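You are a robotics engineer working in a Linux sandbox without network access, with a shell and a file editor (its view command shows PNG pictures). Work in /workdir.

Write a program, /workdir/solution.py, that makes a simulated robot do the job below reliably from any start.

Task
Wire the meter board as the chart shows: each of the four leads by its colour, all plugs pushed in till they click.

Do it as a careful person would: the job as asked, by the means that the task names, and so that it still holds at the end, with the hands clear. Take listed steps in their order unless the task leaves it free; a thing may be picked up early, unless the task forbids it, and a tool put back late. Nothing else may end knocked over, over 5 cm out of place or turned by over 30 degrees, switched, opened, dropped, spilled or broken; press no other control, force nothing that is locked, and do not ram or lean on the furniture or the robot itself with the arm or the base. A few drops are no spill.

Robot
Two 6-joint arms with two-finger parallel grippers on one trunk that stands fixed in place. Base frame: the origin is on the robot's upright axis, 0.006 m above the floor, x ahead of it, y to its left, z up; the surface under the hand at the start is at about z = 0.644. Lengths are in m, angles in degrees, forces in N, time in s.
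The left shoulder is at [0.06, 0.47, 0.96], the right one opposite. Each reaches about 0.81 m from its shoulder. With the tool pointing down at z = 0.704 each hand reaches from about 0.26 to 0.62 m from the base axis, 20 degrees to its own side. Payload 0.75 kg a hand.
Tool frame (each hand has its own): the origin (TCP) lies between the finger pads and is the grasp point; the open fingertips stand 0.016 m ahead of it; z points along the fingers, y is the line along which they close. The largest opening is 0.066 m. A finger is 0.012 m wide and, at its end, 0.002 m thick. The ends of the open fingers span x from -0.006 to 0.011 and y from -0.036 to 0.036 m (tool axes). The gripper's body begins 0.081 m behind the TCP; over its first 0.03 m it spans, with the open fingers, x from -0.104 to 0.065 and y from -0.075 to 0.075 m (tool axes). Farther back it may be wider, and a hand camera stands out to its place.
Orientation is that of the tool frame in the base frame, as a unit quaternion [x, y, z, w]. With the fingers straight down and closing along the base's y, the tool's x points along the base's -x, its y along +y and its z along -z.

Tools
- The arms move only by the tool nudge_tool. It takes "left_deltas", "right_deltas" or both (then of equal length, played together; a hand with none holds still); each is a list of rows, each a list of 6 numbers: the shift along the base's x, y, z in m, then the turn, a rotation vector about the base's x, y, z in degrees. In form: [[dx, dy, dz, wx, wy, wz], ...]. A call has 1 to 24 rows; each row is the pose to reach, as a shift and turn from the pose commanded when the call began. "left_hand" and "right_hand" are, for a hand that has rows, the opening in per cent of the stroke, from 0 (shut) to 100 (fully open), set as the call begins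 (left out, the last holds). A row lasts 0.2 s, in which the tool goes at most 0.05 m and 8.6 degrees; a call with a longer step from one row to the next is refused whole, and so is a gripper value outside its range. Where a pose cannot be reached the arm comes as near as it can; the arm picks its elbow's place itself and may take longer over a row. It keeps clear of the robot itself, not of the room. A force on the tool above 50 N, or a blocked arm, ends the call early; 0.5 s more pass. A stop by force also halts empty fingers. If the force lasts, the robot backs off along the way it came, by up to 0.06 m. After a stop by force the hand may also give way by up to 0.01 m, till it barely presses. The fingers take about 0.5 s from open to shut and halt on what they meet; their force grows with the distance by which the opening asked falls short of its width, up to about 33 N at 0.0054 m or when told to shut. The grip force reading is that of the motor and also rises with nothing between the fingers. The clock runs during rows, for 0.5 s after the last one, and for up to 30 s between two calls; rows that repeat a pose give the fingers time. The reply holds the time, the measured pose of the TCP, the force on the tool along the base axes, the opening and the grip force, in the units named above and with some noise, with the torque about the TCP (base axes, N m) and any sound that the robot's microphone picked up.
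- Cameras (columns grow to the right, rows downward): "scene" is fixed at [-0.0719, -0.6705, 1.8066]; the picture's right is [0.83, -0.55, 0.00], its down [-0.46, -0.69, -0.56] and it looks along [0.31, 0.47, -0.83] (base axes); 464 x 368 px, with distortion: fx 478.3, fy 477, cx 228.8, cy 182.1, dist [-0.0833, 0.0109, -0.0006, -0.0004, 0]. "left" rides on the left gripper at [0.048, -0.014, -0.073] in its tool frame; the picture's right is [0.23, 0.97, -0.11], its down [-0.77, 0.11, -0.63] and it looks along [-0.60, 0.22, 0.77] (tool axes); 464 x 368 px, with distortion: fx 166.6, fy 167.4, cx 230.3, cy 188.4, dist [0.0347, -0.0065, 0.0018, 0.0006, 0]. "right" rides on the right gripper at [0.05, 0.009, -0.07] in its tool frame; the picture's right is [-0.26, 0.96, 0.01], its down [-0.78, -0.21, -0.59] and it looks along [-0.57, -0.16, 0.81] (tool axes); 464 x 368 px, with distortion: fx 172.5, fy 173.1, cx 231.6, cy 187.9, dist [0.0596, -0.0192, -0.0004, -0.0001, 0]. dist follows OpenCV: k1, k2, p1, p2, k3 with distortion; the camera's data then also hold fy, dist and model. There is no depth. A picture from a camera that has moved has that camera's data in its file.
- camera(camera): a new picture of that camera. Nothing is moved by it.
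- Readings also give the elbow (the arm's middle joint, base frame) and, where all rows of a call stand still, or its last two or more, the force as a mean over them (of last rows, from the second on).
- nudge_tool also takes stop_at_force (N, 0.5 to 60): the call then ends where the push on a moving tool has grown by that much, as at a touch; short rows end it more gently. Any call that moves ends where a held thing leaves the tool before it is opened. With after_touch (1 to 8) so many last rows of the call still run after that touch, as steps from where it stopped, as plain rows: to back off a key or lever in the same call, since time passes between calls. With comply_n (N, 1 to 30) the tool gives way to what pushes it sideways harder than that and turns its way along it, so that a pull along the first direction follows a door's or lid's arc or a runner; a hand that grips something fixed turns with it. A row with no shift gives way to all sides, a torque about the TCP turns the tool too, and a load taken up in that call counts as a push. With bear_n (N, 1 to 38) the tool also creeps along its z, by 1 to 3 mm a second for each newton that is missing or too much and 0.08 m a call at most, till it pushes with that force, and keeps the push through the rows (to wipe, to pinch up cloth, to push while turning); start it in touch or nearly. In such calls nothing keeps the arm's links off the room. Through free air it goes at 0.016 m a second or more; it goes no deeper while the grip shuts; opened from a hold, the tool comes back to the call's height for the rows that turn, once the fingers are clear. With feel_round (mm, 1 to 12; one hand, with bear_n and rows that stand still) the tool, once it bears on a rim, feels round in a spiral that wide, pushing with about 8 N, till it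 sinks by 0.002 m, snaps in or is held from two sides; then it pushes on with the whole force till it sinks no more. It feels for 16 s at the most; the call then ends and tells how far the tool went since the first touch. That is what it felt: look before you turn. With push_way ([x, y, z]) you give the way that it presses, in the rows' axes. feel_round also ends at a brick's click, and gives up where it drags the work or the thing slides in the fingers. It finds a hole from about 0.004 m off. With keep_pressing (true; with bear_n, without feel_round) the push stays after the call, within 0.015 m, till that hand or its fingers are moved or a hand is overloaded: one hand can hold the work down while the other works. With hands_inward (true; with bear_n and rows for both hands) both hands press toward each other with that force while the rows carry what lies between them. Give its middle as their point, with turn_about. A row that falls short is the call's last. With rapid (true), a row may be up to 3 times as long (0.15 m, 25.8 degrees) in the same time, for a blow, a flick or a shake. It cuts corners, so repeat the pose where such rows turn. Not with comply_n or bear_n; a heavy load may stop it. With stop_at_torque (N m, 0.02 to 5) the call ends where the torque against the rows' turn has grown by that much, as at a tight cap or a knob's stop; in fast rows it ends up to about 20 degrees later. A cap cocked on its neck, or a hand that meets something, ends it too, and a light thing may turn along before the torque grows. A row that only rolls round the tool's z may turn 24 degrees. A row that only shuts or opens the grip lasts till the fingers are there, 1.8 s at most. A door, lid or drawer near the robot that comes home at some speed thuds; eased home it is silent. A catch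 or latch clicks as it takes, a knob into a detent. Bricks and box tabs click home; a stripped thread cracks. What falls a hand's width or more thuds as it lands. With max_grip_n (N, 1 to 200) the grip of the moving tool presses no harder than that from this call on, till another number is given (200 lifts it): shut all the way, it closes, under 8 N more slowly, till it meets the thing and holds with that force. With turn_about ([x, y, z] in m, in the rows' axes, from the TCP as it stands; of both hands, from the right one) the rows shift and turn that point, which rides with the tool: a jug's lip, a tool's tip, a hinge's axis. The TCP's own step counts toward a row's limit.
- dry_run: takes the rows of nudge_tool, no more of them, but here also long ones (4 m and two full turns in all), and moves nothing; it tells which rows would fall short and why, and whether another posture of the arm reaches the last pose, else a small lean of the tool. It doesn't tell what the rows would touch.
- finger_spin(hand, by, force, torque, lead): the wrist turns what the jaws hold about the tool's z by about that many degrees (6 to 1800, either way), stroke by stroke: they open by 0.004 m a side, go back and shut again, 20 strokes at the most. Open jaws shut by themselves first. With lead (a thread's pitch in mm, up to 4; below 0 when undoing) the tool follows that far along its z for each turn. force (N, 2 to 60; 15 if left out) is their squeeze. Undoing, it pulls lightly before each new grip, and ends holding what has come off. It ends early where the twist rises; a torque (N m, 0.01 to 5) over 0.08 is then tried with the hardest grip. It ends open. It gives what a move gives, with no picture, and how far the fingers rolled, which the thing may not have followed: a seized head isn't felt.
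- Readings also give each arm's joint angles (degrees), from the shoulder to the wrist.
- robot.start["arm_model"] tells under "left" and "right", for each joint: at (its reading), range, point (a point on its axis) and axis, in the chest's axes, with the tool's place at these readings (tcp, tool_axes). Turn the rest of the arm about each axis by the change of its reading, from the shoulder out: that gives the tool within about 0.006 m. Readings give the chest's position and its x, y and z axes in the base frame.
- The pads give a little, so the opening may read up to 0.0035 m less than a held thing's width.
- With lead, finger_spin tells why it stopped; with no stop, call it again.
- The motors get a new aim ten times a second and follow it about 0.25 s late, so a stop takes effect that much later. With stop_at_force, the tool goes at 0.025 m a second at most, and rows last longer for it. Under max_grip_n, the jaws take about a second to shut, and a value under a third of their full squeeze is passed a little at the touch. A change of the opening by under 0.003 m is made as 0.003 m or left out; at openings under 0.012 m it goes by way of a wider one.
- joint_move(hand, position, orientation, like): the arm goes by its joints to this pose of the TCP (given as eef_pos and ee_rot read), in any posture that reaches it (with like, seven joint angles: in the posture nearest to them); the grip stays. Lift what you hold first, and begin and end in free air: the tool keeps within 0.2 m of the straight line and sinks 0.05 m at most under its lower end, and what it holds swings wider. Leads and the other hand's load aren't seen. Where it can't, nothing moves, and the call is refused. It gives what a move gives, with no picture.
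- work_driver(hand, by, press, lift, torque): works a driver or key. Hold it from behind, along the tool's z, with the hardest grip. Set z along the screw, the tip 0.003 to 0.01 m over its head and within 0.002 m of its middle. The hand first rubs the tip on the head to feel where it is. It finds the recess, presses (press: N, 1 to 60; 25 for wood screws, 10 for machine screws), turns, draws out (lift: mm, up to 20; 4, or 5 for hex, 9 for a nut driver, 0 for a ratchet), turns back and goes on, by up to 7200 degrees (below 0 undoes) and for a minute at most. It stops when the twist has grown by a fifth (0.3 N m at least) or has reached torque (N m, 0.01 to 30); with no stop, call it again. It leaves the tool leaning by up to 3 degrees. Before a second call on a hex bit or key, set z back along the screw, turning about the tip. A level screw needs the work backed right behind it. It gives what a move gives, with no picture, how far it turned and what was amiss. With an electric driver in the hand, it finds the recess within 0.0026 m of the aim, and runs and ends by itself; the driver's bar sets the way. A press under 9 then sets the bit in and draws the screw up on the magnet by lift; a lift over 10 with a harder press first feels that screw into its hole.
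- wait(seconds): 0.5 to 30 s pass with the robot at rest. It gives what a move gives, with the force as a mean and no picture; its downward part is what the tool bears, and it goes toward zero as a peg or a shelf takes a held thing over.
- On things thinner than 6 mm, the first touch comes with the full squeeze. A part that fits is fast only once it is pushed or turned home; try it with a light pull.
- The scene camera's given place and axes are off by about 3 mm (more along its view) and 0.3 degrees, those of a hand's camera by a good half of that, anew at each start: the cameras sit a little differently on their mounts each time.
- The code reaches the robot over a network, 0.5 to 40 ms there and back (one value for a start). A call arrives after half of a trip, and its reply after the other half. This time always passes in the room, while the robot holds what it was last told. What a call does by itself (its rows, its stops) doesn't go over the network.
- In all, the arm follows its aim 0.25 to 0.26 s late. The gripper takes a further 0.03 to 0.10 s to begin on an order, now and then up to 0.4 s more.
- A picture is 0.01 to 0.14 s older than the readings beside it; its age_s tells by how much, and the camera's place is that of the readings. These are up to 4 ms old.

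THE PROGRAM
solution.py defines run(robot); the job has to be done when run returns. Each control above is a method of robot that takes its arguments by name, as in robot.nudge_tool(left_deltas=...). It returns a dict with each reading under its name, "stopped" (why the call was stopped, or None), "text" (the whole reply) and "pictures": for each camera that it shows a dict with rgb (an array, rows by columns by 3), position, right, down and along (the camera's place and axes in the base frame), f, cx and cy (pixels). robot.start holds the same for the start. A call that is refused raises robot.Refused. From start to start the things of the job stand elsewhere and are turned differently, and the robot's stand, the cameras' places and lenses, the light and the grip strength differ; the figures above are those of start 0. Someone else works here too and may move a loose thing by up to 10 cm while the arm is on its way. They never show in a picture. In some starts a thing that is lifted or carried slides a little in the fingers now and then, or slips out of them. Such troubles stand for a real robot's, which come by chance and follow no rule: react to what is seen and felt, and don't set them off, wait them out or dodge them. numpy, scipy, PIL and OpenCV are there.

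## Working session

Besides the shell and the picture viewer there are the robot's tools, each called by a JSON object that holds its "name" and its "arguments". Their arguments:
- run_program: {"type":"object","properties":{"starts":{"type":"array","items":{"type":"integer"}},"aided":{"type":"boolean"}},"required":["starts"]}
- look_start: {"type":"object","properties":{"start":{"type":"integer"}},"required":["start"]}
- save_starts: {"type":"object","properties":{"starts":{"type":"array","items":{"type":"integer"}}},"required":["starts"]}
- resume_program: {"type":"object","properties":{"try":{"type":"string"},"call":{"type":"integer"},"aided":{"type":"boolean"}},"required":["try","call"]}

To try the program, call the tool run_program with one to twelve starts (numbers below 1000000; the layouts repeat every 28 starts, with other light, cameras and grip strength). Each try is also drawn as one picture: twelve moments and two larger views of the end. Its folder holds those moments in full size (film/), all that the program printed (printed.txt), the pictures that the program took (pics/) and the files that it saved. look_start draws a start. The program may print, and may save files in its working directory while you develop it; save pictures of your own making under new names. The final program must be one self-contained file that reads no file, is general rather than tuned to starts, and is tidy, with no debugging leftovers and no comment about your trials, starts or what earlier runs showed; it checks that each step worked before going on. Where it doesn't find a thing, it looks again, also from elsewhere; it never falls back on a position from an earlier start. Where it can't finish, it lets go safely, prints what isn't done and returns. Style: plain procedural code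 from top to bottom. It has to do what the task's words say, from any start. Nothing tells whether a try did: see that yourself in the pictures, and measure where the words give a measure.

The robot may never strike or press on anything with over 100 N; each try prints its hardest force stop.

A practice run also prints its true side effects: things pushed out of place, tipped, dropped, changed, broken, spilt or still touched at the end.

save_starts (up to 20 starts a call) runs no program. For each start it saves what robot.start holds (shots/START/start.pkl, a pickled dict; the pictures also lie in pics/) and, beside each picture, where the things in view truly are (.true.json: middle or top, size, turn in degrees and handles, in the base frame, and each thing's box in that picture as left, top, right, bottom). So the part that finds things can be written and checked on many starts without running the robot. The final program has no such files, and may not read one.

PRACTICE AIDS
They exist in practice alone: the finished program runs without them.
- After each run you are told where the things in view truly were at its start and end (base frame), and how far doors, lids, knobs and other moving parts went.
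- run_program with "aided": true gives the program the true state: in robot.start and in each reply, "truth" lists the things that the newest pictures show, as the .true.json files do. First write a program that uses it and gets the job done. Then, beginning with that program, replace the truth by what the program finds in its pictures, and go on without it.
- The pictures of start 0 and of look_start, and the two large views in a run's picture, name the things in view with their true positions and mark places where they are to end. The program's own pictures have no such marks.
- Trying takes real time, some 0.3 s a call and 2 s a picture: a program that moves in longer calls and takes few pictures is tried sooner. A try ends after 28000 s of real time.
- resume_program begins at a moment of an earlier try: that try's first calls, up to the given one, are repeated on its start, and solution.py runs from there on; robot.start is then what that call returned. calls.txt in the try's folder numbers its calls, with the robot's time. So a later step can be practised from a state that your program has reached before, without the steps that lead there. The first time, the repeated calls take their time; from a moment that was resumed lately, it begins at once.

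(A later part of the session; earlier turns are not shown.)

```bash
cd /workdir && cat src/d_pics.py src/f_plugs.py
```

```text
# ---------------------------------------------------------------- pictures

def picture_axes(picture):
    return Rotation.from_matrix(np.transpose([picture["right"], picture["down"], picture["along"]])).as_matrix()


def to_pixels(lens, rays):
    """Pixel places of directions in camera axes; far outside the picture for those the lens cannot see."""
    depth = np.maximum(rays[..., 2], 1e-6)
    x, y = rays[..., 0] / depth, rays[..., 1] / depth
    k1, k2, p1, p2, k3 = map(float, lens["dist"])
    r = np.minimum(x * x + y * y, 10.0)
    gain = 1 + r * (k1 + r * (k2 + r * k3))
    u = lens["f"] * (x * gain + 2 * p1 * x * y + p2 * (r + 2 * x * x)) + lens["cx"]
    v = lens["fy"] * (y * gain + 2 * p2 * x * y + p1 * (r + 2 * y * y)) + lens["cy"]
    return np.where(r[..., None] < 3.0, np.stack([u, v], -1), -1000.0)


def to_rays(lens, pixels):
    """Unit directions in camera axes of pixel places."""
    matrix = np.array([[lens["f"], 0, lens["cx"]], [0, lens["fy"], lens["cy"]], [0, 0, 1]])
    flat = cv2.undistortPoints(np.float64(pixels).reshape(-1, 1, 2), matrix, np.float64(lens["dist"]))
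    return unit(np.c_[flat[:, 0], np.ones(len(flat))]).reshape(pixels.shape[:-1] + (3,))


def project(view, points):
    return to_pixels(view["lens"], (points - view["eye"]) @ view["axes"])


def sample(image, pixels):
    pixels = np.float32(pixels)
    return cv2.remap(np.float32(image), pixels[..., 0], pixels[..., 1], cv2.INTER_LINEAR)


def blur(image, sigma):
    return cv2.GaussianBlur(np.float32(image), (0, 0), sigma)


def camera_pose(arm, q):
    tcp, axes, _ = true_chain(arm, q)
    return tcp + axes @ (arm["mount"] + arm["mount_shift"]), axes @ turn(arm["error"][13:]) @ arm["mount_axes"]


def clear_of_fingers(arm, lens):
    """1 for each pixel that looks past the fingers at their present opening, else 0."""
    if "rays" not in arm:
        arm["rays"] = to_rays(lens, np.indices(lens["rgb"].shape[:2]).transpose(1, 2, 0)[..., ::-1])
    rays = arm["rays"] @ arm["mount_axes"].T
    clear = (rays[..., 2] > 0.05) & (arm["rays"][..., 2] > 0.52)
    for block, side in itertools.product(FINGER_BLOCKS, (1, -1)):
        corners = (np.array(block) * MM + [0, arm["width"] / 2, 0]) * [1, side, 1]
        faces = ConvexHull(np.vstack([corners - arm["mount"] - arm["mount_shift"], np.zeros(3)])).equations
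        clear &= (rays @ faces[np.abs(faces[:, 3]) < 1e-9, :3].T).max(-1) > 0.01
    return clear


def make_view(arm, picture):
    axes = picture_axes(picture) @ arm["mount_axes"].T
    q = solve(arm, picture["position"] - axes @ arm["mount"], axes, arm["q"], chain, 2)[0]
    view = {"arm": arm, "q": q, "lens": picture, "clear": clear_of_fingers(arm, picture)}
    view["eye"], view["axes"] = camera_pose(arm, q)
    return view


def grey_of(view):
    return cv2.transform(np.float32(view["lens"]["rgb"]), np.full((1, 3), 1 / 765))


def look(arm):
    return make_view(arm, arm["robot"].camera(camera=arm["name"])["pictures"][arm["name"]])


# ---------------------------------------------------------------- calibration

def find_mount(arm, views):
    """Find how far the camera sits from its stated place, by the outline of the open fingers."""
    lens = views[0]["lens"]
    grey = np.mean([grey_of(view) for view in views], axis=0)
    points, ahead = [], []
    for side, (edge, count) in itertools.product((1, -1), zip(FINGER_EDGES, (14, 5, 10))):
        first, last = (edge * MM + [0, STROKE / 2, 0]) * [1, side, 1]
        points.extend(first + np.linspace(0.1, 0.9, count)[:, None] * (last - first))
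        ahead.extend([(last - first) * side * 0.01] * count)
    points = np.array(points) - arm["mount"]

    def outline(shift):
        pixels = to_pixels(lens, (points - shift) @ arm["mount_axes"])
        along = to_pixels(lens, (points + ahead - shift) @ arm["mount_axes"]) - pixels
        return pixels, unit(along[..., ::-1] * [1, -1] + 1e-12)

    shifts = np.array(list(itertools.product(np.arange(-6, 6.1, 0.75) * MM, repeat=3)))
    pixels, outward = outline(shifts[:, None])
    soft = blur(np.log(grey + 0.04), 1.2)
    contrast = sample(soft, pixels + 2 * outward) - sample(soft, pixels - 2 * outward)
    shift = shifts[np.clip(contrast, -0.7, 0.7).sum(1).argmax()]
    pixels, outward = outline(shift)
    steps = np.arange(-5, 5.1, 0.25)
    slope = np.gradient(sample(blur(grey, 0.7), pixels[:, None] + steps[:, None] * outward[:, None]), axis=1)
    near_peak = np.abs(steps - steps[slope.argmax(1), None]) < 2
    weight = np.maximum(slope - 0.5 * slope.max(1, keepdims=True), 0) * near_peak + 1e-9
    edges = pixels + outward * (weight @ steps / weight.sum(1))[:, None]
    fit = least_squares(lambda x: np.r_[((outline(x * MM)[0] - edges) * outward).sum(1) / 0.4, x / 3],
                        shift / MM, loss="soft_l1")
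    arm["mount_shift"] = fit.x * MM
    for view in views:
        view["clear"] = clear_of_fingers(arm, lens)


def find_features(view):
    """Distinctive spots of a view, found after turning it to a common direction of looking."""
    size, focal = np.array([800, 600]), 270.0
    common = Rotation.from_euler("ZX", [-90, -125], degrees=True).as_matrix().T @ view["axes"]

    def rays_of(pixels):
        return unit(np.insert((pixels - size / 2) / focal, 2, 1.0, axis=-1)) @ common

    pixels = np.float32([to_pixels(view["lens"], rays_of(row)) for row in np.indices(size, np.int16).T])
    grey = np.uint8(255 * sample(grey_of(view), pixels))
    mask = np.uint8(sample(cv2.erode(np.uint8(view["clear"]), np.ones((9, 9)), borderValue=0), pixels) > 0.9)
    sift = cv2.SIFT_create(nfeatures=900, contrastThreshold=0.025)
    spots = {spot.pt: cv2.KeyPoint(*spot.pt, spot.size, 0, spot.response, spot.octave)
             for spot in sift.detect(grey, mask)}
    if len(spots) < 8:
        return np.zeros((0, 3)), np.zeros((0, 128))
    spots, marks = sift.compute(grey, list(spots.values()))
    return rays_of(np.array([spot.pt for spot in spots]) - 0.25), np.sqrt(marks / marks.sum(1, keepdims=True))


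def add_views(world, views):
    """Keep the views, and pair their spots with those of the views kept before."""
    for view in views:
        view["spots"], view["marks"] = find_features(view)
        for index, other in enumerate(world["views"]):
            if min(len(view["spots"]), len(other["spots"])) < 8 \
                    or not 0.025 < np.linalg.norm(view["eye"] - other["eye"]) < 0.4:
                continue
            distance = 1 - view["marks"] @ other["marks"].T
            best, two_best = distance.argmin(1), np.partition(distance, 1, axis=1)
            good = (two_best[:, 0] < 0.55 * two_best[:, 1]) & (distance.argmin(0)[best] == np.arange(len(best)))
            if good.sum() >= 8:
                keep = np.flatnonzero(good)[::good.sum() // 40 + 1]
                world["pairs"].append((np.full(len(keep), len(world["views"])), np.full(len(keep), index),
                                       view["spots"][keep], other["spots"][best[keep]]))
        world["views"].append(view)


def calibrate(world):
    """Fit both arms' errors so that the sight lines of paired spots meet; tell the share of them that do."""
    views, arms = world["views"], world["arms"]
    if not world["pairs"]:
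        return 0.0
    first, second, first_rays, second_rays = map(np.concatenate, zip(*world["pairs"]))
    angles = np.array([view["q"] for view in views])
    eyes, axes = np.zeros((len(views), 3)), np.zeros((len(views), 3, 3))

    def gaps(x):
        for arm, error in zip(arms, x.reshape(2, -1)):
            arm["error"] = error * ERROR_SPREAD
            own = [view["arm"] is arm for view in views]
            eyes[own], axes[own] = camera_pose(arm, angles[own])
        a, b = np.einsum("nij,nj->ni", axes[first], first_rays), np.einsum("nij,nj->ni", axes[second], second_rays)
        across_a, across_b = np.cross(eyes[second] - eyes[first], a), np.cross(eyes[second] - eyes[first], b)
        return (across_a * b).sum(1) / np.sqrt((across_a ** 2 + across_b ** 2).sum(1) + 1e-5)

    x = np.concatenate([arm["error"] / ERROR_SPREAD for arm in arms])
    for tolerance in np.r_[np.geomspace(0.08, 0.003, 14), [0.003] * 4]:
        gap = gaps(x)
        slope = np.array([gaps(x + step) - gap for step in 1e-4 * np.eye(len(x))]) / 1e-4
        weight = 0.15 / tolerance ** 2 / (1 + (gap / tolerance) ** 2 / 2) ** 2
        x = x - np.linalg.solve((slope * weight) @ slope.T + np.eye(len(x)), (slope * weight) @ gap + x)
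    gap = gaps(x)
    for view, eye, view_axes in zip(views, eyes, axes):
        view["eye"], view["axes"] = eye, view_axes
    P('cal CAL', round(np.mean(np.abs(gap) < 0.005), 2), len(gap))  #D
    return np.mean(np.abs(gap) < 0.005)


# ---------------------------------------------------------------- finding plugs

def new_plug(world, colour, kind, middle, axes):
    """A plug by the middle of its body and its axes: x toward the tip, z up."""
    scale = world["board"]["scale"] * MM
    return {"colour": colour, "kind": kind, "middle": middle, "axes": axes, "scale": scale,
            "size": np.array(PLUGS[kind][:3]) * scale, "tip": PLUGS[kind][4] * scale}


def heading(plug):
    return np.degrees(np.arctan2(plug["axes"][1, 0], plug["axes"][0, 0]))


def in_patch(plug, patch, points):
    """Where points given in a plug's axes appear in a patch, and the patch's mm for each metre there."""
    seen = (plug["middle"] + points @ plug["axes"].T - patch["eye"]) @ patch["axes"]
    return seen[..., :2] * patch["range"] / seen[..., 2:], patch["range"] / seen[..., 2]


def outline_distance(plug, patch, places):
    """How far places of a patch lie outside the outline of the plug's body and boot (mm)."""
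    signs, scale, half = np.array(list(itertools.product((1, -1), repeat=3))), plug["scale"], plug["size"] / 2
    rounding = PLUGS[plug["kind"]][3] * scale
    boot = np.where(signs[:, :1] > 0, [0, 1.4, 1.4], [10, 0.3, 0.3]) * signs * scale - [half[0], 0, 0]
    distances = []
    for corners, radius in ((signs * (half - rounding), rounding), (boot, 2.6 * scale)):
        flat, zoom = in_patch(plug, patch, corners)
        normals = unit((flat[:, None] - flat)[~np.eye(8, dtype=bool)][:, ::-1] * [1, -1] + 1e-12)
        distances.append((places @ normals.T - (normals @ flat.T + radius * zoom).max(1)).max(-1))
    return np.minimum(*distances)


def aim_patch(view, plug):
    """A camera at the view's place that is aimed straight at a plug and measures in mm at its distance."""
    sight = plug["middle"] - view["eye"]
    across = unit(np.cross(view["axes"][:, 1], sight))
    return {"eye": view["eye"], "axes": np.c_[across, np.cross(unit(sight), across), unit(sight)],
            "range": np.linalg.norm(sight) / MM}


def cut_patch(view, plug):
    """The edge of the plug's colour around it, and a sample of places that are inside or outside that colour."""
    patch, steps = aim_patch(view, plug), np.arange(-36, 36, 0.3)
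    grid = plane(steps, steps, patch["range"])
    pixels, masks = project(view, view["eye"] + grid @ patch["axes"].T), colour_masks(view)
    others = np.float32(sum(masks.values()) - masks[plug["colour"]] > 0.5)
    known = sample(view["clear"] * (1 - cv2.dilate(others, np.ones((3, 3)))), pixels) > 0.9
    inside = np.uint8(sample(masks[plug["colour"]], pixels) > 0.5)
    edge = cv2.morphologyEx(inside, cv2.MORPH_GRADIENT, cv2.getStructuringElement(cv2.MORPH_CROSS, (3, 3))) > 0
    sparse = np.s_[::3, ::3]
    return dict(patch, edge=grid[edge & known, :2], places=grid[sparse][known[sparse], :2],
                inside=inside[sparse][known[sparse]])


def fit_plug(plug, views, spread):
    """Fit a plug to its outlines. Spread: how far its place (mm), turn (degrees) and size (mm) may be off."""
    patches, x = [cut_patch(view, plug) for view in views], np.zeros(9)

    def changed(x):
        shift, twist, growth = (x * spread).reshape(3, 3)
        return dict(plug, middle=plug["middle"] + plug["axes"] @ shift * MM,
                    axes=plug["axes"] @ turn(np.radians(twist)), size=plug["size"] + growth * MM)

    def misses(x):
        trial = changed(x)
        return np.concatenate([outline_distance(trial, patch, patch["edge"]) for patch in patches])

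    nearness = np.concatenate([np.full(len(patch["edge"]), min(100 / patch["range"], 1.0)) for patch in patches])
    for tolerance in np.r_[np.geomspace(2.5, 0.4, 9), [0.4] * 3]:
        miss = misses(x)
        slope = np.array([misses(x + step) - miss for step in 1e-3 * np.eye(9)]) / 1e-3
        cable = np.array([-plug["size"][0] / 2 - 15 * plug["scale"], 0, 0])
        off_cable = np.concatenate([np.linalg.norm(patch["edge"] - in_patch(changed(x), patch, cable)[0], axis=1) > 6
                                    for patch in patches])
        weight = 0.2 * off_cable * (nearness / tolerance) ** 2 / (1 + (miss / tolerance) ** 2 / 2) ** 2
        x = x - np.linalg.solve((slope * weight) @ slope.T + np.eye(9), (slope * weight) @ miss + x)
    distance = np.concatenate([outline_distance(changed(x), patch, patch["places"]) for patch in patches])
    inside = np.concatenate([patch["inside"] for patch in patches])
    filled = inside[distance < -0.7].sum() / (np.sum(distance < -0.7) + 5)
    traced = np.sum(np.abs(misses(x)) * np.sqrt(nearness) < 0.6) / (2.7 * np.sum(np.abs(distance) < 0.9) + 30)
    return dict(changed(x), filled=filled, traced=traced, quality=filled ** 3 * min(traced, 1.0))


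def plug_spots(mask, size):
    """Grid cells and headings at which a lead's top view (1 mm a cell) looks like a plug, the likeliest first."""
    length, width = size[:2] / MM / 2
    wide = cv2.morphologyEx(np.uint8(blur(mask, 2) > 0.3), cv2.MORPH_OPEN, np.ones((41, 41)))
    mask = mask * (1 - cv2.dilate(wide, np.ones((31, 31))))
    cells, score, yaws, spots = plane(np.arange(-32, 33), np.arange(-32, 33), 0), 0 * mask, 0 * mask, []
    for yaw in range(0, 360, 10):
        x, y, _ = np.moveaxis(cells @ level_axes(yaw), 2, 0)
        y, beside, behind = np.abs(y), np.abs(x) < length, np.abs(x + length + 8) < 5
        parts = ((1.0, beside & (y < width - 1)), (0.5, behind & (y < 2.5)), (-0.4, behind & (np.abs(y - 7.5) < 2)),
                 (-0.4, beside & (np.abs(y - width - 4) < 1.5)), (-0.6, (np.abs(x - length - 7) < 3.5) & (y < width)))
        match = cv2.filter2D(mask, -1, sum(weight * part / part.sum() for weight, part in parts))
        score, yaws = np.maximum(score, match), np.where(match > score, yaw, yaws)
    while score.max() > 0.8 and len(spots) < 6:
        i, j = np.unravel_index(score.argmax(), score.shape)
        spots.append((i, j, yaws[i, j]))
        cv2.circle(score, (int(j), int(i)), 11, 0, -1)
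    return spots


def before_board(world, points):
    """How far points lie in front of the devices' faces."""
    return (world["board"]["first"] - points) @ level_axes(world["board"]["yaw"])[:, 0]


def fit_lying(world, colour, kind, on_side, middle, yaw, views):
    """Fit a plug that lies on the table near a place: flat, on its side, or propped up askew by its lead."""
    plug = new_plug(world, colour, kind, middle, level_axes(yaw) @ turn([np.pi / 2 * on_side, 0, 0]))
    plug["middle"] = np.r_[middle[:2], world["table"] + plug["size"][1 if on_side else 2] / 2]
    spread = np.array([[4, 4, 2], [4, 2, 12], [1.2, 0.6, 0.4] if kind == "small usb" else [0.3, 0.2, 0.2]])
    spread[:2] = spread[:2, [0, 2, 1] if on_side else [0, 1, 2]]
    flat = fit_plug(dict(plug, on_side=on_side), views, spread.ravel())
    if 0.2 < flat["quality"] < 0.8:
        askew = fit_plug(flat, views, np.array([4, 4, 4, 15, 12, 12, 0.1, 0.1, 0.1]))
        leaning = askew["axes"][2] @ plug["axes"][2] < np.cos(np.radians(10))
        if leaning and askew["quality"] > max(flat["quality"] + 0.05, 0.48):
            return askew
    return flat


def best_lying(world, colour, middle, yaw, views, ways=(False,)):
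    """The best fit among the kinds of plug that are still loose and the ways in which they may lie."""
    fits = [fit_lying(world, colour, kind, on_side, middle, yaw, views)
            for kind in open_kinds(world, colour) for on_side in ways]
    return max(fits, key=lambda fit: fit["quality"] - 0.15 * fit["on_side"] - 0.03 * (fit["kind"] == "small usb"))


def open_kinds(world, colour):
    return sorted({SOCKETS[name][1] for name in open_sockets(world, colour)})


def open_sockets(world, colour):
    return [name for name in CHART[colour] if name not in world["seated"]]


def find_plugs(world, views, colour):
    """The loose plugs of a lead that the views show."""
    x, y, _ = between_sockets(world, colour)
    points = plane(np.arange(0.14, x + 0.04, MM), np.arange(y - 0.38, y + 0.38, MM), world["table"] + 7 * MM)
    mask = top_view(views, points, colour) * (before_board(world, points) > 5 * MM)
    plugs = []
    for i, j, yaw in plug_spots(mask, new_plug(world, colour, SOCKETS[CHART[colour][1]][1], None, None)["size"]):
        showing = [view for view in views if sample(view["clear"], project(view, points[i, j][None, None])) > 0.9]
        showing = sorted(showing, key=lambda view: np.linalg.norm(view["eye"] - points[i, j]))[:3]
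        if showing and all(np.linalg.norm(np.cross(unit(points[i, j] - showing[0]["eye"]),
                                                   seated["middle"] - showing[0]["eye"])) > 14 * MM
                           for seated in world["seated"].values() if seated["colour"] == colour):
            plugs.append(best_lying(world, colour, points[i, j], yaw, showing))
    kept = []
    for plug in sorted(plugs, key=lambda plug: -plug["quality"]):
        if plug["quality"] > 0.3 and all(np.linalg.norm(plug["middle"] - other["middle"]) > 10 * MM for other in kept):
            kept.append(plug)
    P('   found', colour, [dsc(p) for p in kept])  #D
    return kept[:len(open_sockets(world, colour))]


def lead_stretches(world, views, plug):
    """Stretches of the lead behind a plug, each described like a plug, by which it can be pulled."""
    steps = np.arange(-130, 131) * MM
    points = plane(steps, steps, 0) + np.r_[plug["middle"][:2], world["table"] + 2 * MM]
    mask, way = blur(top_view(views, points, plug["colour"]), 0.8), np.radians(heading(plug) + 180)
    trail, bends = [130 + 21 * np.array([np.cos(way), np.sin(way)])], np.radians(np.arange(-24, 25, 3))
    for _ in range(22):
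        directions = np.c_[np.cos(way + bends), np.sin(way + bends)]
        probes = trail[-1] + directions[:, None] * np.arange(3, 13, 3)[:, None]
        score = sample(mask, probes[..., ::-1]).mean(1) - 0.2 * np.abs(bends)
        if score.max() < 0.2:
            break
        way += bends[score.argmax()]
        trail.append(trail[-1] + 4 * directions[score.argmax()])
    stretches = []
    for i in range(3, len(trail) - 2, 3):
        yaw = np.degrees(np.arctan2(*(trail[i - 2] - trail[i + 2])[::-1]))
        stretch = new_plug(world, plug["colour"], "lead", points[0, 0] + np.r_[trail[i], 0] * MM, level_axes(yaw))
        stretches.append(dict(stretch, on_side=False, behind=(21 + 4 * i) * MM))
    return stretches
def dsc(p): return '%s %s y%.0f t%.0f r%.0f f%.2f q%.2f' % (p['kind'][:3], np.round(p['middle'] * 1000, 1), heading(p), np.degrees(np.arcsin(p['axes'][2, 0])), np.degrees(np.arctan2(*p['axes'][2, 1:])), p.get('filled', 0), p.get('quality', 0))  #D
```

```bash
cd /workdir && cat src/j_hand.py src/z_main.py
```

```text
# ---------------------------------------------------------------- handling plugs

def set_fingers(arm, width):
    send(arm, [arm["aim"]] * 4, 100 * width / STROKE)


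def ease_off(arm):
    """Aim at where the arm is, so that it no longer pushes."""
    send(arm, [arm["q"] - arm["lag"][:, 0]])


def holding(arm, plug):
    return arm["width"] > min(plug["size"]) - 3.5 * MM


def in_hand(arm, held):
    """The held plug, which is kept in tool axes, in base axes."""
    position, axes = tool_pose(arm)
    return dict(held, middle=position + axes @ held["middle"], axes=axes @ held["axes"])


def as_held(arm, plug):
    position, axes = tool_pose(arm)
    return dict(plug, middle=(plug["middle"] - position) @ axes, axes=axes.T @ plug["axes"])


def pose_for(held, plug):
    """The tool's pose that brings the held plug to the place of the given one."""
    axes = plug["axes"] @ held["axes"].T
    return plug["middle"] - axes @ held["middle"], axes


def let_go(world, arm, wide=False):
    """Ease off, open the fingers and lift them clear; wide, so that a plug that springs round cannot wedge itself."""
    ease_off(arm)
    narrow = max(arm["width"], 10 * MM) + 15 * MM
    widths = [width for width in np.linspace(narrow, STROKE, 5) if wide and room_for(world, [tool_pose(arm)], width) > 0]
    set_fingers(arm, max(widths, default=narrow))
    position, axes = tool_pose(arm)
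    back = level_axes(world["board"]["yaw"])[:, 0] * -12 * MM
    move(arm, [(position + 0.025 * UP + 0.3 * back, axes), (position + 0.06 * UP + back, axes)], stride=0.012)


def identify(world, arm, plug, views):
    """Tell the gripped plug's kind and the face it lay on by its width; give it in tool axes, or None."""
    width = (arm["width"] + PAD_GIVE) / plug["scale"]
    doubt, on_side, kind = min(
        (abs(width - PLUGS[kind][2 if on_side else 1]) / WIDTH_SPREAD[kind], on_side, kind)
        for kind in open_kinds(world, plug["colour"]) for on_side in (False, kind != "power"))
    fit = fit_lying(world, plug["colour"], kind, on_side, plug["middle"], heading(plug), views)
    P('   shut', round(width, 2), kind, on_side, dsc(fit), as_held(arm, fit)['middle'] * 1000)  #D
    if doubt > 5 or fit["quality"] < plug["quality"] - 0.3:
        return None
    held = as_held(arm, fit)
    ahead = unit(held["axes"][:, 0] * [1, 0, 1])
    squared = np.c_[ahead, [0, 1, 0], np.cross(ahead, [0, 1, 0])]
    return dict(held, middle=held["middle"] * [1, 0, 1], axes=squared @ turn([np.pi / 2 * on_side, 0, 0]))


def lower(arm, pose):
    """Bring the open fingers down to a pose; give how far above it they stopped."""
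    correction, height = np.zeros(3), np.inf
    for _ in range(3):
        aim = pose[0] + correction, pose[1]
        move(arm, [raised(aim, 0.022), aim], stride=0.006, free=False)
        miss = tool_pose(arm)[0] - pose[0]
        P('   down', miss * 1000, arm['force'])  #D
        blocked, height = abs(miss[2] - height) < 0.6 * MM, miss[2]
        if np.linalg.norm(miss[:2]) < 3 * MM and (abs(height) < 1.8 * MM or blocked):
            break
        correction -= np.clip(0.7 * miss, -2 * MM, 2 * MM)
    if height > 0.5 * MM:
        ease_off(arm)
    return height


def pick(world, arm, plug, pitch):
    """Look closely at a plug and take it by its sides; give it in tool axes, or None."""
    views = []
    for height, back in ((0.075, 0.0006 * pitch), (0.032, 0.0)):
        position, axes = raised(grip_pose(plug, pitch), height)
        pose = position - level_axes(heading(plug))[:, 0] * back, axes
        if not travel(arm, pose, world["table"] + (0.0 if views else 0.11), 45 if views else 60):
            return None
        views.append(look(arm))
        plug = best_lying(world, plug["colour"], plug["middle"], heading(plug), views, (False, True))
        P('   close', dsc(plug), plug['size'] / plug['scale'], plug['on_side'])  #D
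        if plug["quality"] < 0.3:
            return None
    _, shift, gaps = choose_grip(views, plug, pitch)
    P('   grip', _, shift, gaps * 1000)  #D
    position, axes = grip_pose(plug, pitch, shift)
    set_fingers(arm, plug["size"][2 if plug["on_side"] else 1] + gaps.sum())
    held, short = None, lower(arm, (position + axes[:, 1] * (gaps[0] - gaps[1]) / 2, axes))
    if short < 5 * MM:
        set_fingers(arm, 0)
        held = identify(world, arm, plug, views)
    if held is None:
        let_go(world, arm)
        return None
    return dict(held, firm=short < 2.5 * MM)


def lift_out(world, arm):
    """Lift the held plug off the table, drawing it away from the board if it is near it."""
    position, axes = tool_pose(arm)
    back = level_axes(world["board"]["yaw"])[:, 0] * max(0.06 - before_board(world, position), 0)
    move(arm, [(position + 0.03 * UP - back, axes)], stride=0.012)


def check_held(arm, held):
    """See how the plug sits in the fingers now; None if it is gone or no longer recognised."""
    if not holding(arm, held):
        return None
    view, before = look(arm), in_hand(arm, held)
    plug = fit_plug(before, [view], np.array([0.8, 0.4, 0.8, 0.2, 0.7, 0.2, 0.05, 0.3, 0.3]))
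    if plug["quality"] < 0.7:
        starts = [dict(before, middle=before["middle"] + before["axes"][:, 2] * drop * MM,
                       axes=before["axes"] @ turn([0, np.radians(tilt), 0]))
                  for drop, tilt in itertools.product((-5, 0, 4), (-15, 0, 15))]
        fits = [fit_plug(start, [view], np.array([2, 0.4, 2, 0.2, 6, 0.2, 0.05, 0.3, 0.2])) for start in starts]
        best = max(fits, key=lambda fit: fit["quality"])
        P('   wide', dsc(plug), '|', dsc(best))  #D
        # Glare on a plug's top face looks like a dipped tip, so that takes a better fit to be believed.
        dipped = best["axes"][2, 0] < before["axes"][2, 0] and plug["filled"] > 0.75
        if best["quality"] > max(plug["quality"] + 0.08, 0.66 * dipped):
            plug = best
    sight, shift = unit(before["middle"] - view["eye"]), plug["middle"] - before["middle"]
    limit = 1.5 * max(np.linalg.norm(np.cross(shift, sight)) - 0.7 * MM, 0)
    plug["middle"] = plug["middle"] + sight * (np.clip(shift @ sight, -limit, limit) - shift @ sight)
    P('   held', dsc(plug), shift @ before['axes'] * 1000, (plug['middle'] - before['middle']) @ before['axes'] * 1000, np.degrees(turn_between(before['axes'], plug['axes'])) @ before['axes'])  #D
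    arm.setdefault('dbg', []).append((view, plug))  #D
    return as_held(arm, plug) if plug["filled"] > 0.7 else None


def lay_down(arm, held, goal):
    """Put the held plug down as the goal lies, or straight down where that is out of reach."""
    if held["on_side"]:
        goal = dict(goal, middle=goal["middle"] + 3 * MM * UP, axes=goal["axes"] @ turn([np.pi / 2, 0, 0]))
    pose = raised(pose_for(held, goal), 1 * MM)
    if travel(arm, raised(pose, 0.02), pose[0][2] + 0.05):
        move(arm, [pose], stride=0.007, free=False)
    else:
        move(arm, [raised(tool_pose(arm), pose[0][2] - tool_pose(arm)[0][2])], stride=0.01, free=False)


def press(arm, pose, way, force):
    """Aim at a pose just ahead and lean on the joints so that the tool pushes this way with about this force."""
    q = solve(arm, *pose, arm["q"])[0]
    sag, lag = arm["lag"].T
    torques = true_chain(arm, q)[2][:3].T @ way * force
    return send(arm, [q - sag + lag * np.clip((q - arm["q"]) / 0.001, -1, 1) + torques / STIFFNESS])


def tip_offset(world, arm, held, mouth):
    """Where the held plug's tip is from the socket's mouth: inward, left, up."""
    plug = in_hand(arm, held)
    tip = plug["middle"] + plug["axes"][:, 0] * (plug["size"][0] / 2 + plug["tip"])
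    return (tip - mouth) @ level_axes(world["board"]["yaw"])


def push_home(world, arm, held, mouth, trial_force):
    """Push ever harder until the plug clicks; give up at the trial force unless its tip has gone in."""
    way, axes = level_axes(world["board"]["yaw"])[:, 0], tool_pose(arm)[1]
    tip = touch = tip_offset(world, arm, held, mouth)
    force = 4.0
    while force < 42 and not arm["clicked"]:
        done = press(arm, (tool_pose(arm)[0] + way * 2 * MM, axes), way, force)
        gain, tip = tip_offset(world, arm, held, mouth)[0] - tip[0], tip_offset(world, arm, held, mouth)
        P('      push', force, tip * 1000, arm['force'], arm['clicked'])  #D
        on_face = tip[0] < 3 * MM and gain < 0.6 * MM and force >= trial_force
        astray = tip[0] > held["tip"] + 7 * MM or np.linalg.norm(tip[1:] - touch[1:]) > 4.5 * MM
        if on_face or astray or not done or np.linalg.norm(arm["force"]) > 43:
            break
        force += 1.5 if gain > 1.5 * MM else 4.0
    return arm["clicked"]


def insert(world, arm, held, mouth):
    """Feel the held plug into a socket and push it home; give whether it clicked, and how it is held."""
    board = level_axes(world["board"]["yaw"])
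    cells = plane(*[np.arange(-7, 7.1, 0.2) * MM] * 2, 0)[..., :2]
    misses, depths, correction, face = [], [], np.zeros(2), -0.5 * MM

    def pose(depth, offset=(0, 0)):
        return pose_for(held, at_socket(world, held, mouth, np.r_[face + depth, offset]))

    if not travel(arm, pose(-0.024), pose(0)[0][2] + 0.02):
        return False, held
    move(arm, [pose(-14 * MM)], stride=0.005)
    for attempt in range(11):
        seen = check_held(arm, held)
        if seen is None or not 2 < np.degrees(np.arcsin(seen["axes"][2, 0])) < 55:
            break
        if np.linalg.norm(tip_offset(world, arm, seen, mouth) - tip_offset(world, arm, held, mouth)) > 1.5 * MM:
            misses, depths = [], []
        held = seen

        # An error of range shows as a wrong depth of touch, and lies along the camera's line of sight.
        sight = (mouth - camera_pose(arm, arm["q"])[0]) @ board
        middle = np.array([0, 0.4 * MM]) + 0.5 * np.median(depths or [0]) * sight[1:] / sight[0]
        face = min(np.median(depths or [face]), 0)
        chance = (1 + (((cells - middle) / [1.6 * MM, 2.4 * MM]) ** 2).sum(-1)) ** -2.5
        for miss in misses:
            chance *= np.interp(np.abs(cells - miss).max(-1), [0.7 * MM, 1.7 * MM], [0.15, 1])
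        aim = cells.reshape(-1, 2)[blur(chance, 4).argmax()]

        for _ in range(4):
            move(arm, [pose(-14 * MM, aim + correction), pose(-2.5 * MM, aim + correction)], stride=0.004)
            near = tip_offset(world, arm, held, mouth)
            correction = np.clip(correction - 0.5 * (near[1:] - aim), -4 * MM, 4 * MM)
            P('      near', aim * 1000, near * 1000, correction * 1000)  #D
            if np.abs(near[1:] - aim).max() < 1.2 * MM:
                break
        move(arm, [pose(2 * MM, aim)], stride=0.002, free=False)
        touch = tip_offset(world, arm, held, mouth)
        P('    touch', attempt, touch * 1000, arm['force'])  #D
        if holding(arm, held) and push_home(world, arm, held, mouth + face * board[:, 0], 12 if attempt < 5 else 20):
            return True, held
        misses.append((near[1:] + 2 * touch[1:]) / 3)
        depth = tip_offset(world, arm, held, mouth)[0]
        depths += [depth - 0.5 * MM] if depth < face + 4 * MM else []
        position, axes = tool_pose(arm)
        move(arm, [(position - board[:, 0] * (depth - face + 14 * MM), axes)], stride=0.004)
        if not arm["synced"]:
            swing(arm, arm["q"])
        if len(misses) - len(depths) > 2:
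            break
    return False, held


def move_plug(world, step):
    """Take a plug into its socket, or to a better place on the table; tell whether it could be taken."""
    arm, name, plug, goal = step["arm"], step["socket"], step["plug"], step["goal"]
    if step["direct"] and mouth_of(world, arm, name) is None:
        return False
    held = pick(world, arm, plug, step["pitch"])
    if held is None:
        return False
    lift_out(world, arm)
    if step["direct"]:
        if held["kind"] != SOCKETS[name][1]:
            name = next(other for other in CHART[plug["colour"]] if other != name)
        yaw = world["board"]["yaw"]
        goal = laid(world, plug, socket_guess(world, name) - level_axes(yaw)[:, 0] * 0.08, yaw)
    plug["middle"], mouth = goal["middle"], world["mouths"].get((name, arm["name"]))
    if step["direct"] and mouth is not None and held["firm"] and not held["on_side"]:
        clicked, held = insert(world, arm, held, mouth)
        if clicked or not holding(arm, held):
            P('SEATED' if clicked else 'SLIPPED', name, arm['name'], step['pitch'], (tip_offset(world, arm, held, mouth) - [held['tip'], 0, 0]) * 1000)  #D
            let_go(world, arm)
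            world["seated"][name] = dict(at_socket(world, held, mouth, [held["tip"], 0, 0]), step=step, clicked=clicked)
            if clicked or check_seated(world, name):
                world["loose"][plug["colour"]] = [end for end in world["loose"][plug["colour"]] if end is not plug]
            return True
    if holding(arm, held):
        lay_down(arm, held, goal)
    let_go(world, arm, wide=True)
    return True


def push_again(world, arm, plug, pitch, name):
    """Take a plug that hangs in its socket and push it home; tell whether it clicked."""
    pose, mouth = grip_pose(plug, pitch), world["mouths"][name, arm["name"]]
    if not travel(arm, raised(pose, 0.04), pose[0][2] + 0.06, 45):
        return False
    lower(arm, pose)
    set_fingers(arm, 0)
    clicked = arm["clicked"] or (holding(arm, plug) and push_home(world, arm, as_held(arm, plug), mouth, 30))
    P('AGAIN', name, clicked)  #D
    let_go(world, arm)
    return clicked


def check_seated(world, name):
    """Tell whether a plug is in its socket; push it home if it has not clicked or has come part of the way out."""
    seated = world["seated"].pop(name)
    arm, pitch = seated["step"]["arm"], seated["step"]["pitch"]
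    take_turn(world, arm)
    views, plug = [], None
    for stand in ((60, 0, 65), (45, 0, 40)):
        views += look_at_socket(world, arm, name, [stand])
        if views:
            plug = fit_plug(seated, views, np.array([4, 1, 0.7, 1, 1, 2, 0.1, 0.3, 0.3]))
            out = (seated["middle"] - plug["middle"]) @ seated["axes"][:, 0]
            P('   check', name, dsc(plug), round(out * 1000, 1))  #D
            if seated["clicked"] and plug["filled"] > 0.7 and out < 4 * MM:
                break
    else:
        if views and plug["filled"] < 0.5:
            P('LOST', name)  #D
            return False
        if views:
            seated["clicked"] = push_again(world, arm, plug, pitch, name)
    world["seated"][name] = seated
    return True


def pull_lead(world, step):
    """Pinch the lead behind a plug and draw the plug out to a better place; tell whether the lead was caught."""
    arm, stretch, goal = step["arm"], step["part"], step["goal"]
    pose = raised(grip_pose(stretch, step["pitch"]), -3 * MM)
    if not travel(arm, raised(pose, 0.04), world["table"] + 0.11, 28):
        return False
    lower(arm, pose)
    set_fingers(arm, 0)
    P('   shut lead', arm['width'] * 1000)  #D
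    caught = 1 * MM < arm["width"] < 5.5 * MM
    if caught:
        held, (position, axes) = as_held(arm, stretch), tool_pose(arm)
        move(arm, [(position + 0.012 * UP - stretch["axes"][:, 0] * 0.04, axes)], stride=0.012)
        lay_down(arm, held, dict(goal, middle=goal["middle"] + 3 * MM * UP))
        step["plug"]["middle"] = goal["middle"] + goal["axes"][:, 0] * stretch["behind"]
    let_go(world, arm, wide=caught)
    return caught


# ---------------------------------------------------------------- the job

def plugs_in_the_way(world, colour):
    """How much this lead, once it is wired, would lie over the loose plugs of the others."""
    middle = between_sockets(world, colour)[1]
    return sum(np.interp(abs(plug["middle"][1] - middle), [0.07, 0.14], [1, 0])
               for other in CHART if other != colour for plug in world["loose"][other])


def wire_lead(world, colour):
    """Plug in both ends of a lead, looking anew before each step."""
    for _ in range(8):
        if not open_sockets(world, colour):
            return
        plugs, views = search_lead(world, colour)
        step = choose_step(world, plugs, colour, views) if plugs else None
        if step is None:
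            P('NO STEP', colour)  #D
            return
        P('PLAN', colour, dsc(step['part']), step['arm']['name'], step['pitch'], step['socket'] if step['direct'] else 'SHIFT ' + dsc(step['goal']), round(step['cost'], 2))  #D
        world["steps"].append(step)
        if not (move_plug if step["part"] is step["plug"] else pull_lead)(world, step):
            world["setbacks"].append(step["part"]["middle"])


def unfinished(world):
    return [(colour, name) for colour in CHART for name in CHART[colour]
            if name not in world["seated"] or not world["seated"][name]["clicked"]]


def wire_board(world):
    """Wire the leads, the one that covers the fewest others first; then check every plug and redo what is amiss."""
    above = [view for view in world["views"] if view["eye"][2] > world["table"] + 0.16]
    world["loose"] = {colour: find_plugs(world, above, colour) for colour in CHART}
    for _ in range(4):
        waiting = list(CHART)
        while waiting:
            waiting.sort(key=lambda colour: plugs_in_the_way(world, colour))
            wire_lead(world, waiting.pop(0))
        for name in sorted(world["seated"], key=SOCKETS.get):
            check_seated(world, name)
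        if not unfinished(world):
            return


def run(robot):
    arms = [make_arm(robot, name) for name in ("left", "right")]
    world = {"arms": arms, "views": [], "pairs": [], "mouths": {}, "seated": {}, "setbacks": [], "steps": [],
             "table": min(arm["tcp"][2] for arm in arms) - 0.3}
    globals()['W'] = world  #D
    if survey_table(world) and survey_board(world) and survey_sockets(world):
        P('SURVEY', round(world['table'], 4), {k: np.round(v, 3).tolist() for k, v in world['board'].items()})  #D
        wire_board(world)
    else:
        print("The meter board was not found.")
    for arm in arms:
        park(world, arm)
    missing = [f"{colour} lead to {name}" for colour, name in unfinished(world)]
    print("Not plugged in: " + ", ".join(missing) if missing else "All four leads are plugged in.")
```

```bash
cd /workdir && cat lib.py t19.py t12.py t13.py ed.py build.py; cat t20.py
```

```text
import glob,os,sys,json,pickle,time
_D=os.path.dirname(os.path.abspath(__file__))
for _f in sorted(glob.glob(_D+'/src/[a-y]_*.py')): exec(compile(open(_f).read(),_f,'exec'))
np.set_printoptions(precision=2,suppress=True,linewidth=200)
from mont import mont
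class Dummy:
    def __init__(s,n): s.start=pickle.load(open(f'{_D}/shots/{n}/start.pkl','rb'))
def loadpic(f):
    d=json.load(open(f[:-4]+'.json')); d['rgb']=cv2.imread(f)[:,:,::-1].copy()
    for k in('position','right','down','along','dist'): d[k]=np.array(d[k])
    return d
def viewof(arm,pic,width=0.066):
    axes=picture_axes(pic)@arm['mount_axes'].T
    arm['q']=solve(arm,pic['position']-axes@arm['mount'],axes,arm['at'],chain)[0];arm['width']=width
    return make_view(arm,pic)
def bgr(im): return np.uint8(np.clip(im,0,1)*255)[...,::-1].copy() if im.ndim==3 else cv2.cvtColor(np.uint8(np.clip(im,0,1)*255),cv2.COLOR_GRAY2BGR)
EU=np.array([57.3]*10+[1000]*3+[57.3]*3)
class Done(BaseException): pass
def rundir(r): return glob.glob(f'{_D}/runs/{r.replace("_","_start") if "start" not in r else r}')[0]
class Replay:
    class Refused(Exception): pass
    def __init__(s,r,stop=None): s.start,s.log=pickle.load(open(rundir(r)+'/log.pkl','rb'));s.i=0;s.stop=stop or len(s.log)
    def __getattr__(s,n):
        if n.startswith('__'): raise AttributeError(n)
        def f(**k):
            while n!='dry_run' and s.i<s.stop and s.log[s.i][0]=='dry_run': s.i+=1
            if s.i>=s.stop: raise Done()
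            if n=='dry_run' and s.log[s.i][0]!=n: return {'text':'every row is in reach'}
            m,kk,r=s.log[s.i];s.i+=1
            if m!=n: print('DIVERGED at',s.i,m,n);raise Done()
            if isinstance(r,str): raise s.Refused(r)
            r=dict(r)
            if r.get('pictures'): r['pictures']={c:dict(p,rgb=cv2.imdecode(p['rgb'],1)) for c,p in r['pictures'].items()}
            s.last=r;return r
        return f
VERB=[0]
def P(*a):
    if VERB[0]: print(*a)
def replay(r,main='src/z_main.py',stop=None):
    exec(compile(open(f'{_D}/{main}').read(),main,'exec'),globals());rb=Replay(r,stop)
    try: run(rb)
    except Done: pass
    return W
def strip(W):
    for a in W['arms']: a['robot']=None
    return W
COL=dict(yellow=(1,1,0),blue=(0,.5,1),red=(1,0,0),purple=(.8,0,1))
def draw_fit(view,plug,k=1.25):
    pa=cut_patch(view,plug);st=np.arange(-30,30,0.25/k);g=plane(st,st,pa['range']);px=project(view,view['eye']+g@pa['axes'].T)
    im=bgr(sample(np.float32(view['lens']['rgb'])/255,px)**0.8*(0.6+0.4*sample(view['clear'],px))[...,None]);d=outline_distance(plug,pa,g[...,:2]);im[np.abs(d)<0.12/k]=(0,255,0)
    e=np.int32((pa['edge'][::4]+30)*4*k+.5);e=e[(e>=0).all(1)&(e<len(st)).all(1)];im[e[:,0],e[:,1]]=(255,255,255)
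    return im.transpose(1,0,2)[::-1,::-1].copy()
def world_at(r,stop):
    """world of a logged run after `stop` calls, rebuilt with that run's own code (cached)"""
    f=f'{_D}/v/W_{r}_{stop}.pkl'
    if not os.path.exists(f):
        G={};src=open(rundir(r)+'/solution.py').read();exec(src[:src.index('import pickle, time')],G);G['P']=lambda *a:0
        lk=G['look'];L=[]
        def look(a): L.append(lk(a));del L[:-8];return L[-1]
        G['look']=look
        try: G['run'](Replay(r,stop))
        except Done: pass
        W=strip(G['W']);W['last']=L;pickle.dump(W,open(f,'wb'))
    return pickle.load(open(f,'rb'))
import re
def load_run(r):
    d=rundir(r);W=pickle.load(open(d+'/world.pkl','rb'));W['seated']={};W['log']=pickle.load(open(d+'/log.pkl','rb'))[1];W['out']=open(d+'/out.txt').read().splitlines();return W
def view_at(W,i):
    """view of the last camera call at or before call number i"""
    i=min(i,len(W['log']))-1
    while W['log'][i][0]!='camera': i-=1
    n=W['log'][i][1]['camera'];arm=[a for a in W['arms'] if a['name']==n][0];j=i
    while isinstance(W['log'][j][2],str) or n+'_eef_pos' not in W['log'][j][2]: j-=1
    take_readings(arm,W['log'][j][2]);p=W['log'][i][2]['pictures'][n]
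    v=make_view(arm,dict(p,rgb=cv2.imdecode(p['rgb'],1)));v['truth']=W['log'][i][2].get('truth',[]);return v
KIND={'net':'network','pow':'power','usb':'usb','sma':'small usb'}
def events(W,word):
    col=None
    for l in W['out']:
        m=re.match(r'\[(\d+)\] PLAN (\w+).*(left|right) (-?\d+)',l)
        if m: col,pitch,at=m[2],int(m[4]),int(m[1])
        m=re.match(r'\[(\d+)\] +'+word+r' (\w+) \[(.*?)\] y(\S+) t(\S+) r(\S+) f(\S+) q(\S+)',l)
        if m: yield dict(i=int(m[1]),at=at,colour=col,pitch=pitch,kind=KIND[m[2]],middle=np.array(m[3].split(),float)/1000,yaw=float(m[4]),tilt=float(m[5]),roll=float(m[6]),f=float(m[7]),q=float(m[8]))
def true_plug(v,e):
    T=[t for t in v['truth'] if 'plug' in t['name'] and e['colour'] in t['name']]
    return min(T,key=lambda t:np.linalg.norm(t['centre']-e['middle'])) if T else None
def all_runs(*ns): return [os.path.basename(os.path.dirname(f)) for n in ns for f in sorted(glob.glob(f'{_D}/runs/{n}_start*/world.pkl'))]
from lib import *
ims=[]
for r,i in(('016_58',150),('016_58',117),('016_60',325),('016_60',410),('016_61',372),('016_61',480)):
    W=load_run(r);v=view_at(W,i);a=v['arm'];print(r,i,a['balance'],a['colours']['table'])
    for t in v['truth']:
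        if 'yellow net' in t['name']:
            p=project(v,np.array(t['centre'])[None,None]);c=sample(v['lens']['rgb'],p)[0,0];print('   ',c,c*a['balance']/(c*a['balance']).sum(),sample(colour_masks(v)['yellow'],p))
    ims+=[v['lens']['rgb'][::-1,::-1,::-1][60:330,90:370].copy(),bgr(np.float32(colour_masks(v)['yellow']))[::-1,::-1][60:330,90:370].copy()]
mont(ims,'v/a.png',6,0.9)
from lib import *
D=[]
for r in all_runs('012','013'):
    W=load_run(r);E=list(events(W,'close'))
    for a in sorted({e['at'] for e in E}):
        es=[e for e in E if e['at']==a];vs=[view_at(W,e['i']) for e in es];e=es[-1];t=true_plug(vs[-1],e)
        f=fit_lying(W,e['colour'],e['kind'],False,e['middle'],e['yaw'],vs)
        g=fit_plug(f,vs,np.array([4,4,4,15,12,12,.1,.1,.1]))
        D.append((f['quality'],g['quality'],np.degrees(np.arcsin(g['axes'][2,0])),np.degrees(np.arctan2(*g['axes'][2,1:])),t['tilt']-90))
        if f['quality']<0.55 or g['quality']>f['quality']+0.07: print(r,e['i'],e['colour'],e['kind'],e['pitch'],len(vs),np.array(D[-1]),flush=True)
D=np.array(D);print(len(D),np.percentile(D,[2,10,50,90,98],axis=0))
from lib import *
D=[];ims=[]
for r in all_runs('012','013'):
    W=load_run(r)
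    for e in events(W,'held'):
        D.append((e['q'],e['f']))
        if (e['q']<0.45 or e['f']<0.9) and not (r=='013_start15'):
            v=view_at(W,e['i']);p=new_plug(W,e['colour'],e['kind'],e['middle'],level_axes(e['yaw'])@turn([0,-np.radians(e['tilt']),0]));print(r,e['i'],e['colour'],e['pitch'],e['f'],e['q'],e['tilt'],true_plug(v,e)['tilt']-90);ims.append(draw_fit(v,p,1))
print(len(D),np.percentile(D,[2,10,50],axis=0));mont(ims[:18],'v/a.png',6,1)
import re,glob
def _find(a):
    fs=[f for f in glob.glob('src/*.py') if a in open(f).read()];assert len(fs)==1,(fs,a);return fs[0]
def sub(a,b):
    f=_find(a);s=open(f).read();assert s.count(a)==1,(s.count(a),a);open(f,'w').write(s.replace(a,b))
def swap(name,new):
    f=_find('\ndef %s('%name);s=open(f).read();m=re.search(r'^def %s\(.*?(?=\n\n\n|\Z)'%name,s,re.S|re.M)
    if not new: open(f,'w').write(s[:m.start()]+s[m.end()+3:] if m.end()<len(s) else s[:m.start()-2]);return
    open(f,'w').write(s[:m.start()]+new.strip('\n')+('\n' if m.end()==len(s) else '')+s[m.end():])
import glob,sys
# build.py dev|final [main file]
mode=sys.argv[1];main=sys.argv[2] if len(sys.argv)>2 else 'src/z_main.py'
s=''.join(open(f).read() for f in sorted(glob.glob('src/[a-y]_*.py'))+[main])
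if mode=='final': s=''.join(l for l in s.splitlines(True) if not l.rstrip().endswith('#D'))
else: s+=open('devwrap.py').read()
compile(s,'solution.py','exec');open('solution.py','w').write(s);print(len(s.splitlines()),'lines')
from lib import *
ims=[];pl=np.full((672,560,3),255,np.uint8)
xy=lambda c:(int(280+(c[0]-c[1])/sum(c)*620-40),int(600-c[2]/sum(c)*900))
for s in list(range(0,40))+list(range(100,160)):
  for n in('left','right'):
    rb=Dummy(s);a=make_arm(rb,n);v=make_view(a,rb.start['pictures'][n])
    T=[t for t in json.load(open(f'shots/{s}/pics/000_{n}.true.json'))['things'] if 'box' in t and 'plug' in t['name']]
    if not T: continue
    find_colours(a,[v],T[0]['foot_top_z'][0]);cv2.circle(pl,xy(a['colours']['table']),2,(0,0,0),-1)
    rgb=blur(v['lens']['rgb'],.8)*a['balance']
    for t in T:
        l,u,r,b=t['box'];c=t['name'].split()[0]
        if min(l,u)<3 or r>460 or b>365 or not v['clear'][u:b,l:r].all(): continue
        px=rgb[u:b,l:r].reshape(-1,3);k=(px/px.sum(1)[:,None])@(np.array(COLOURS[c])-a['colours']['table'])
        cv2.circle(pl,xy(px[np.argsort(-k)[:12]].mean(0)),1,tuple(220*x for x in COL[c][::-1]),-1)
    Y=[t for t in T if t['name']=='yellow network plug']
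    if n=='left' and s>=100 and Y:
        b=np.mean([t['box'] for t in Y],0);x,y=int(np.clip((b[0]+b[2])/2-20,65,399)),int(np.clip((b[1]+b[3])/2-5,35,300))
        im=v['lens']['rgb'][y-35:y+35,x-65:x+65,::-1].copy();cv2.putText(im,str(s),(1,10),0,.35,(0,255,0));ims.append(im)
for c in COLOURS: cv2.drawMarker(pl,xy(COLOURS[c]),(0,160,0),0,16,2)
mont(ims,'v/b.png',7,1.05);m=cv2.imread('v/b.png');o=np.zeros((672,m.shape[1],3),np.uint8);o[:m.shape[0]]=m[:672];cv2.imwrite('v/b.png',np.hstack([o,pl]))
```

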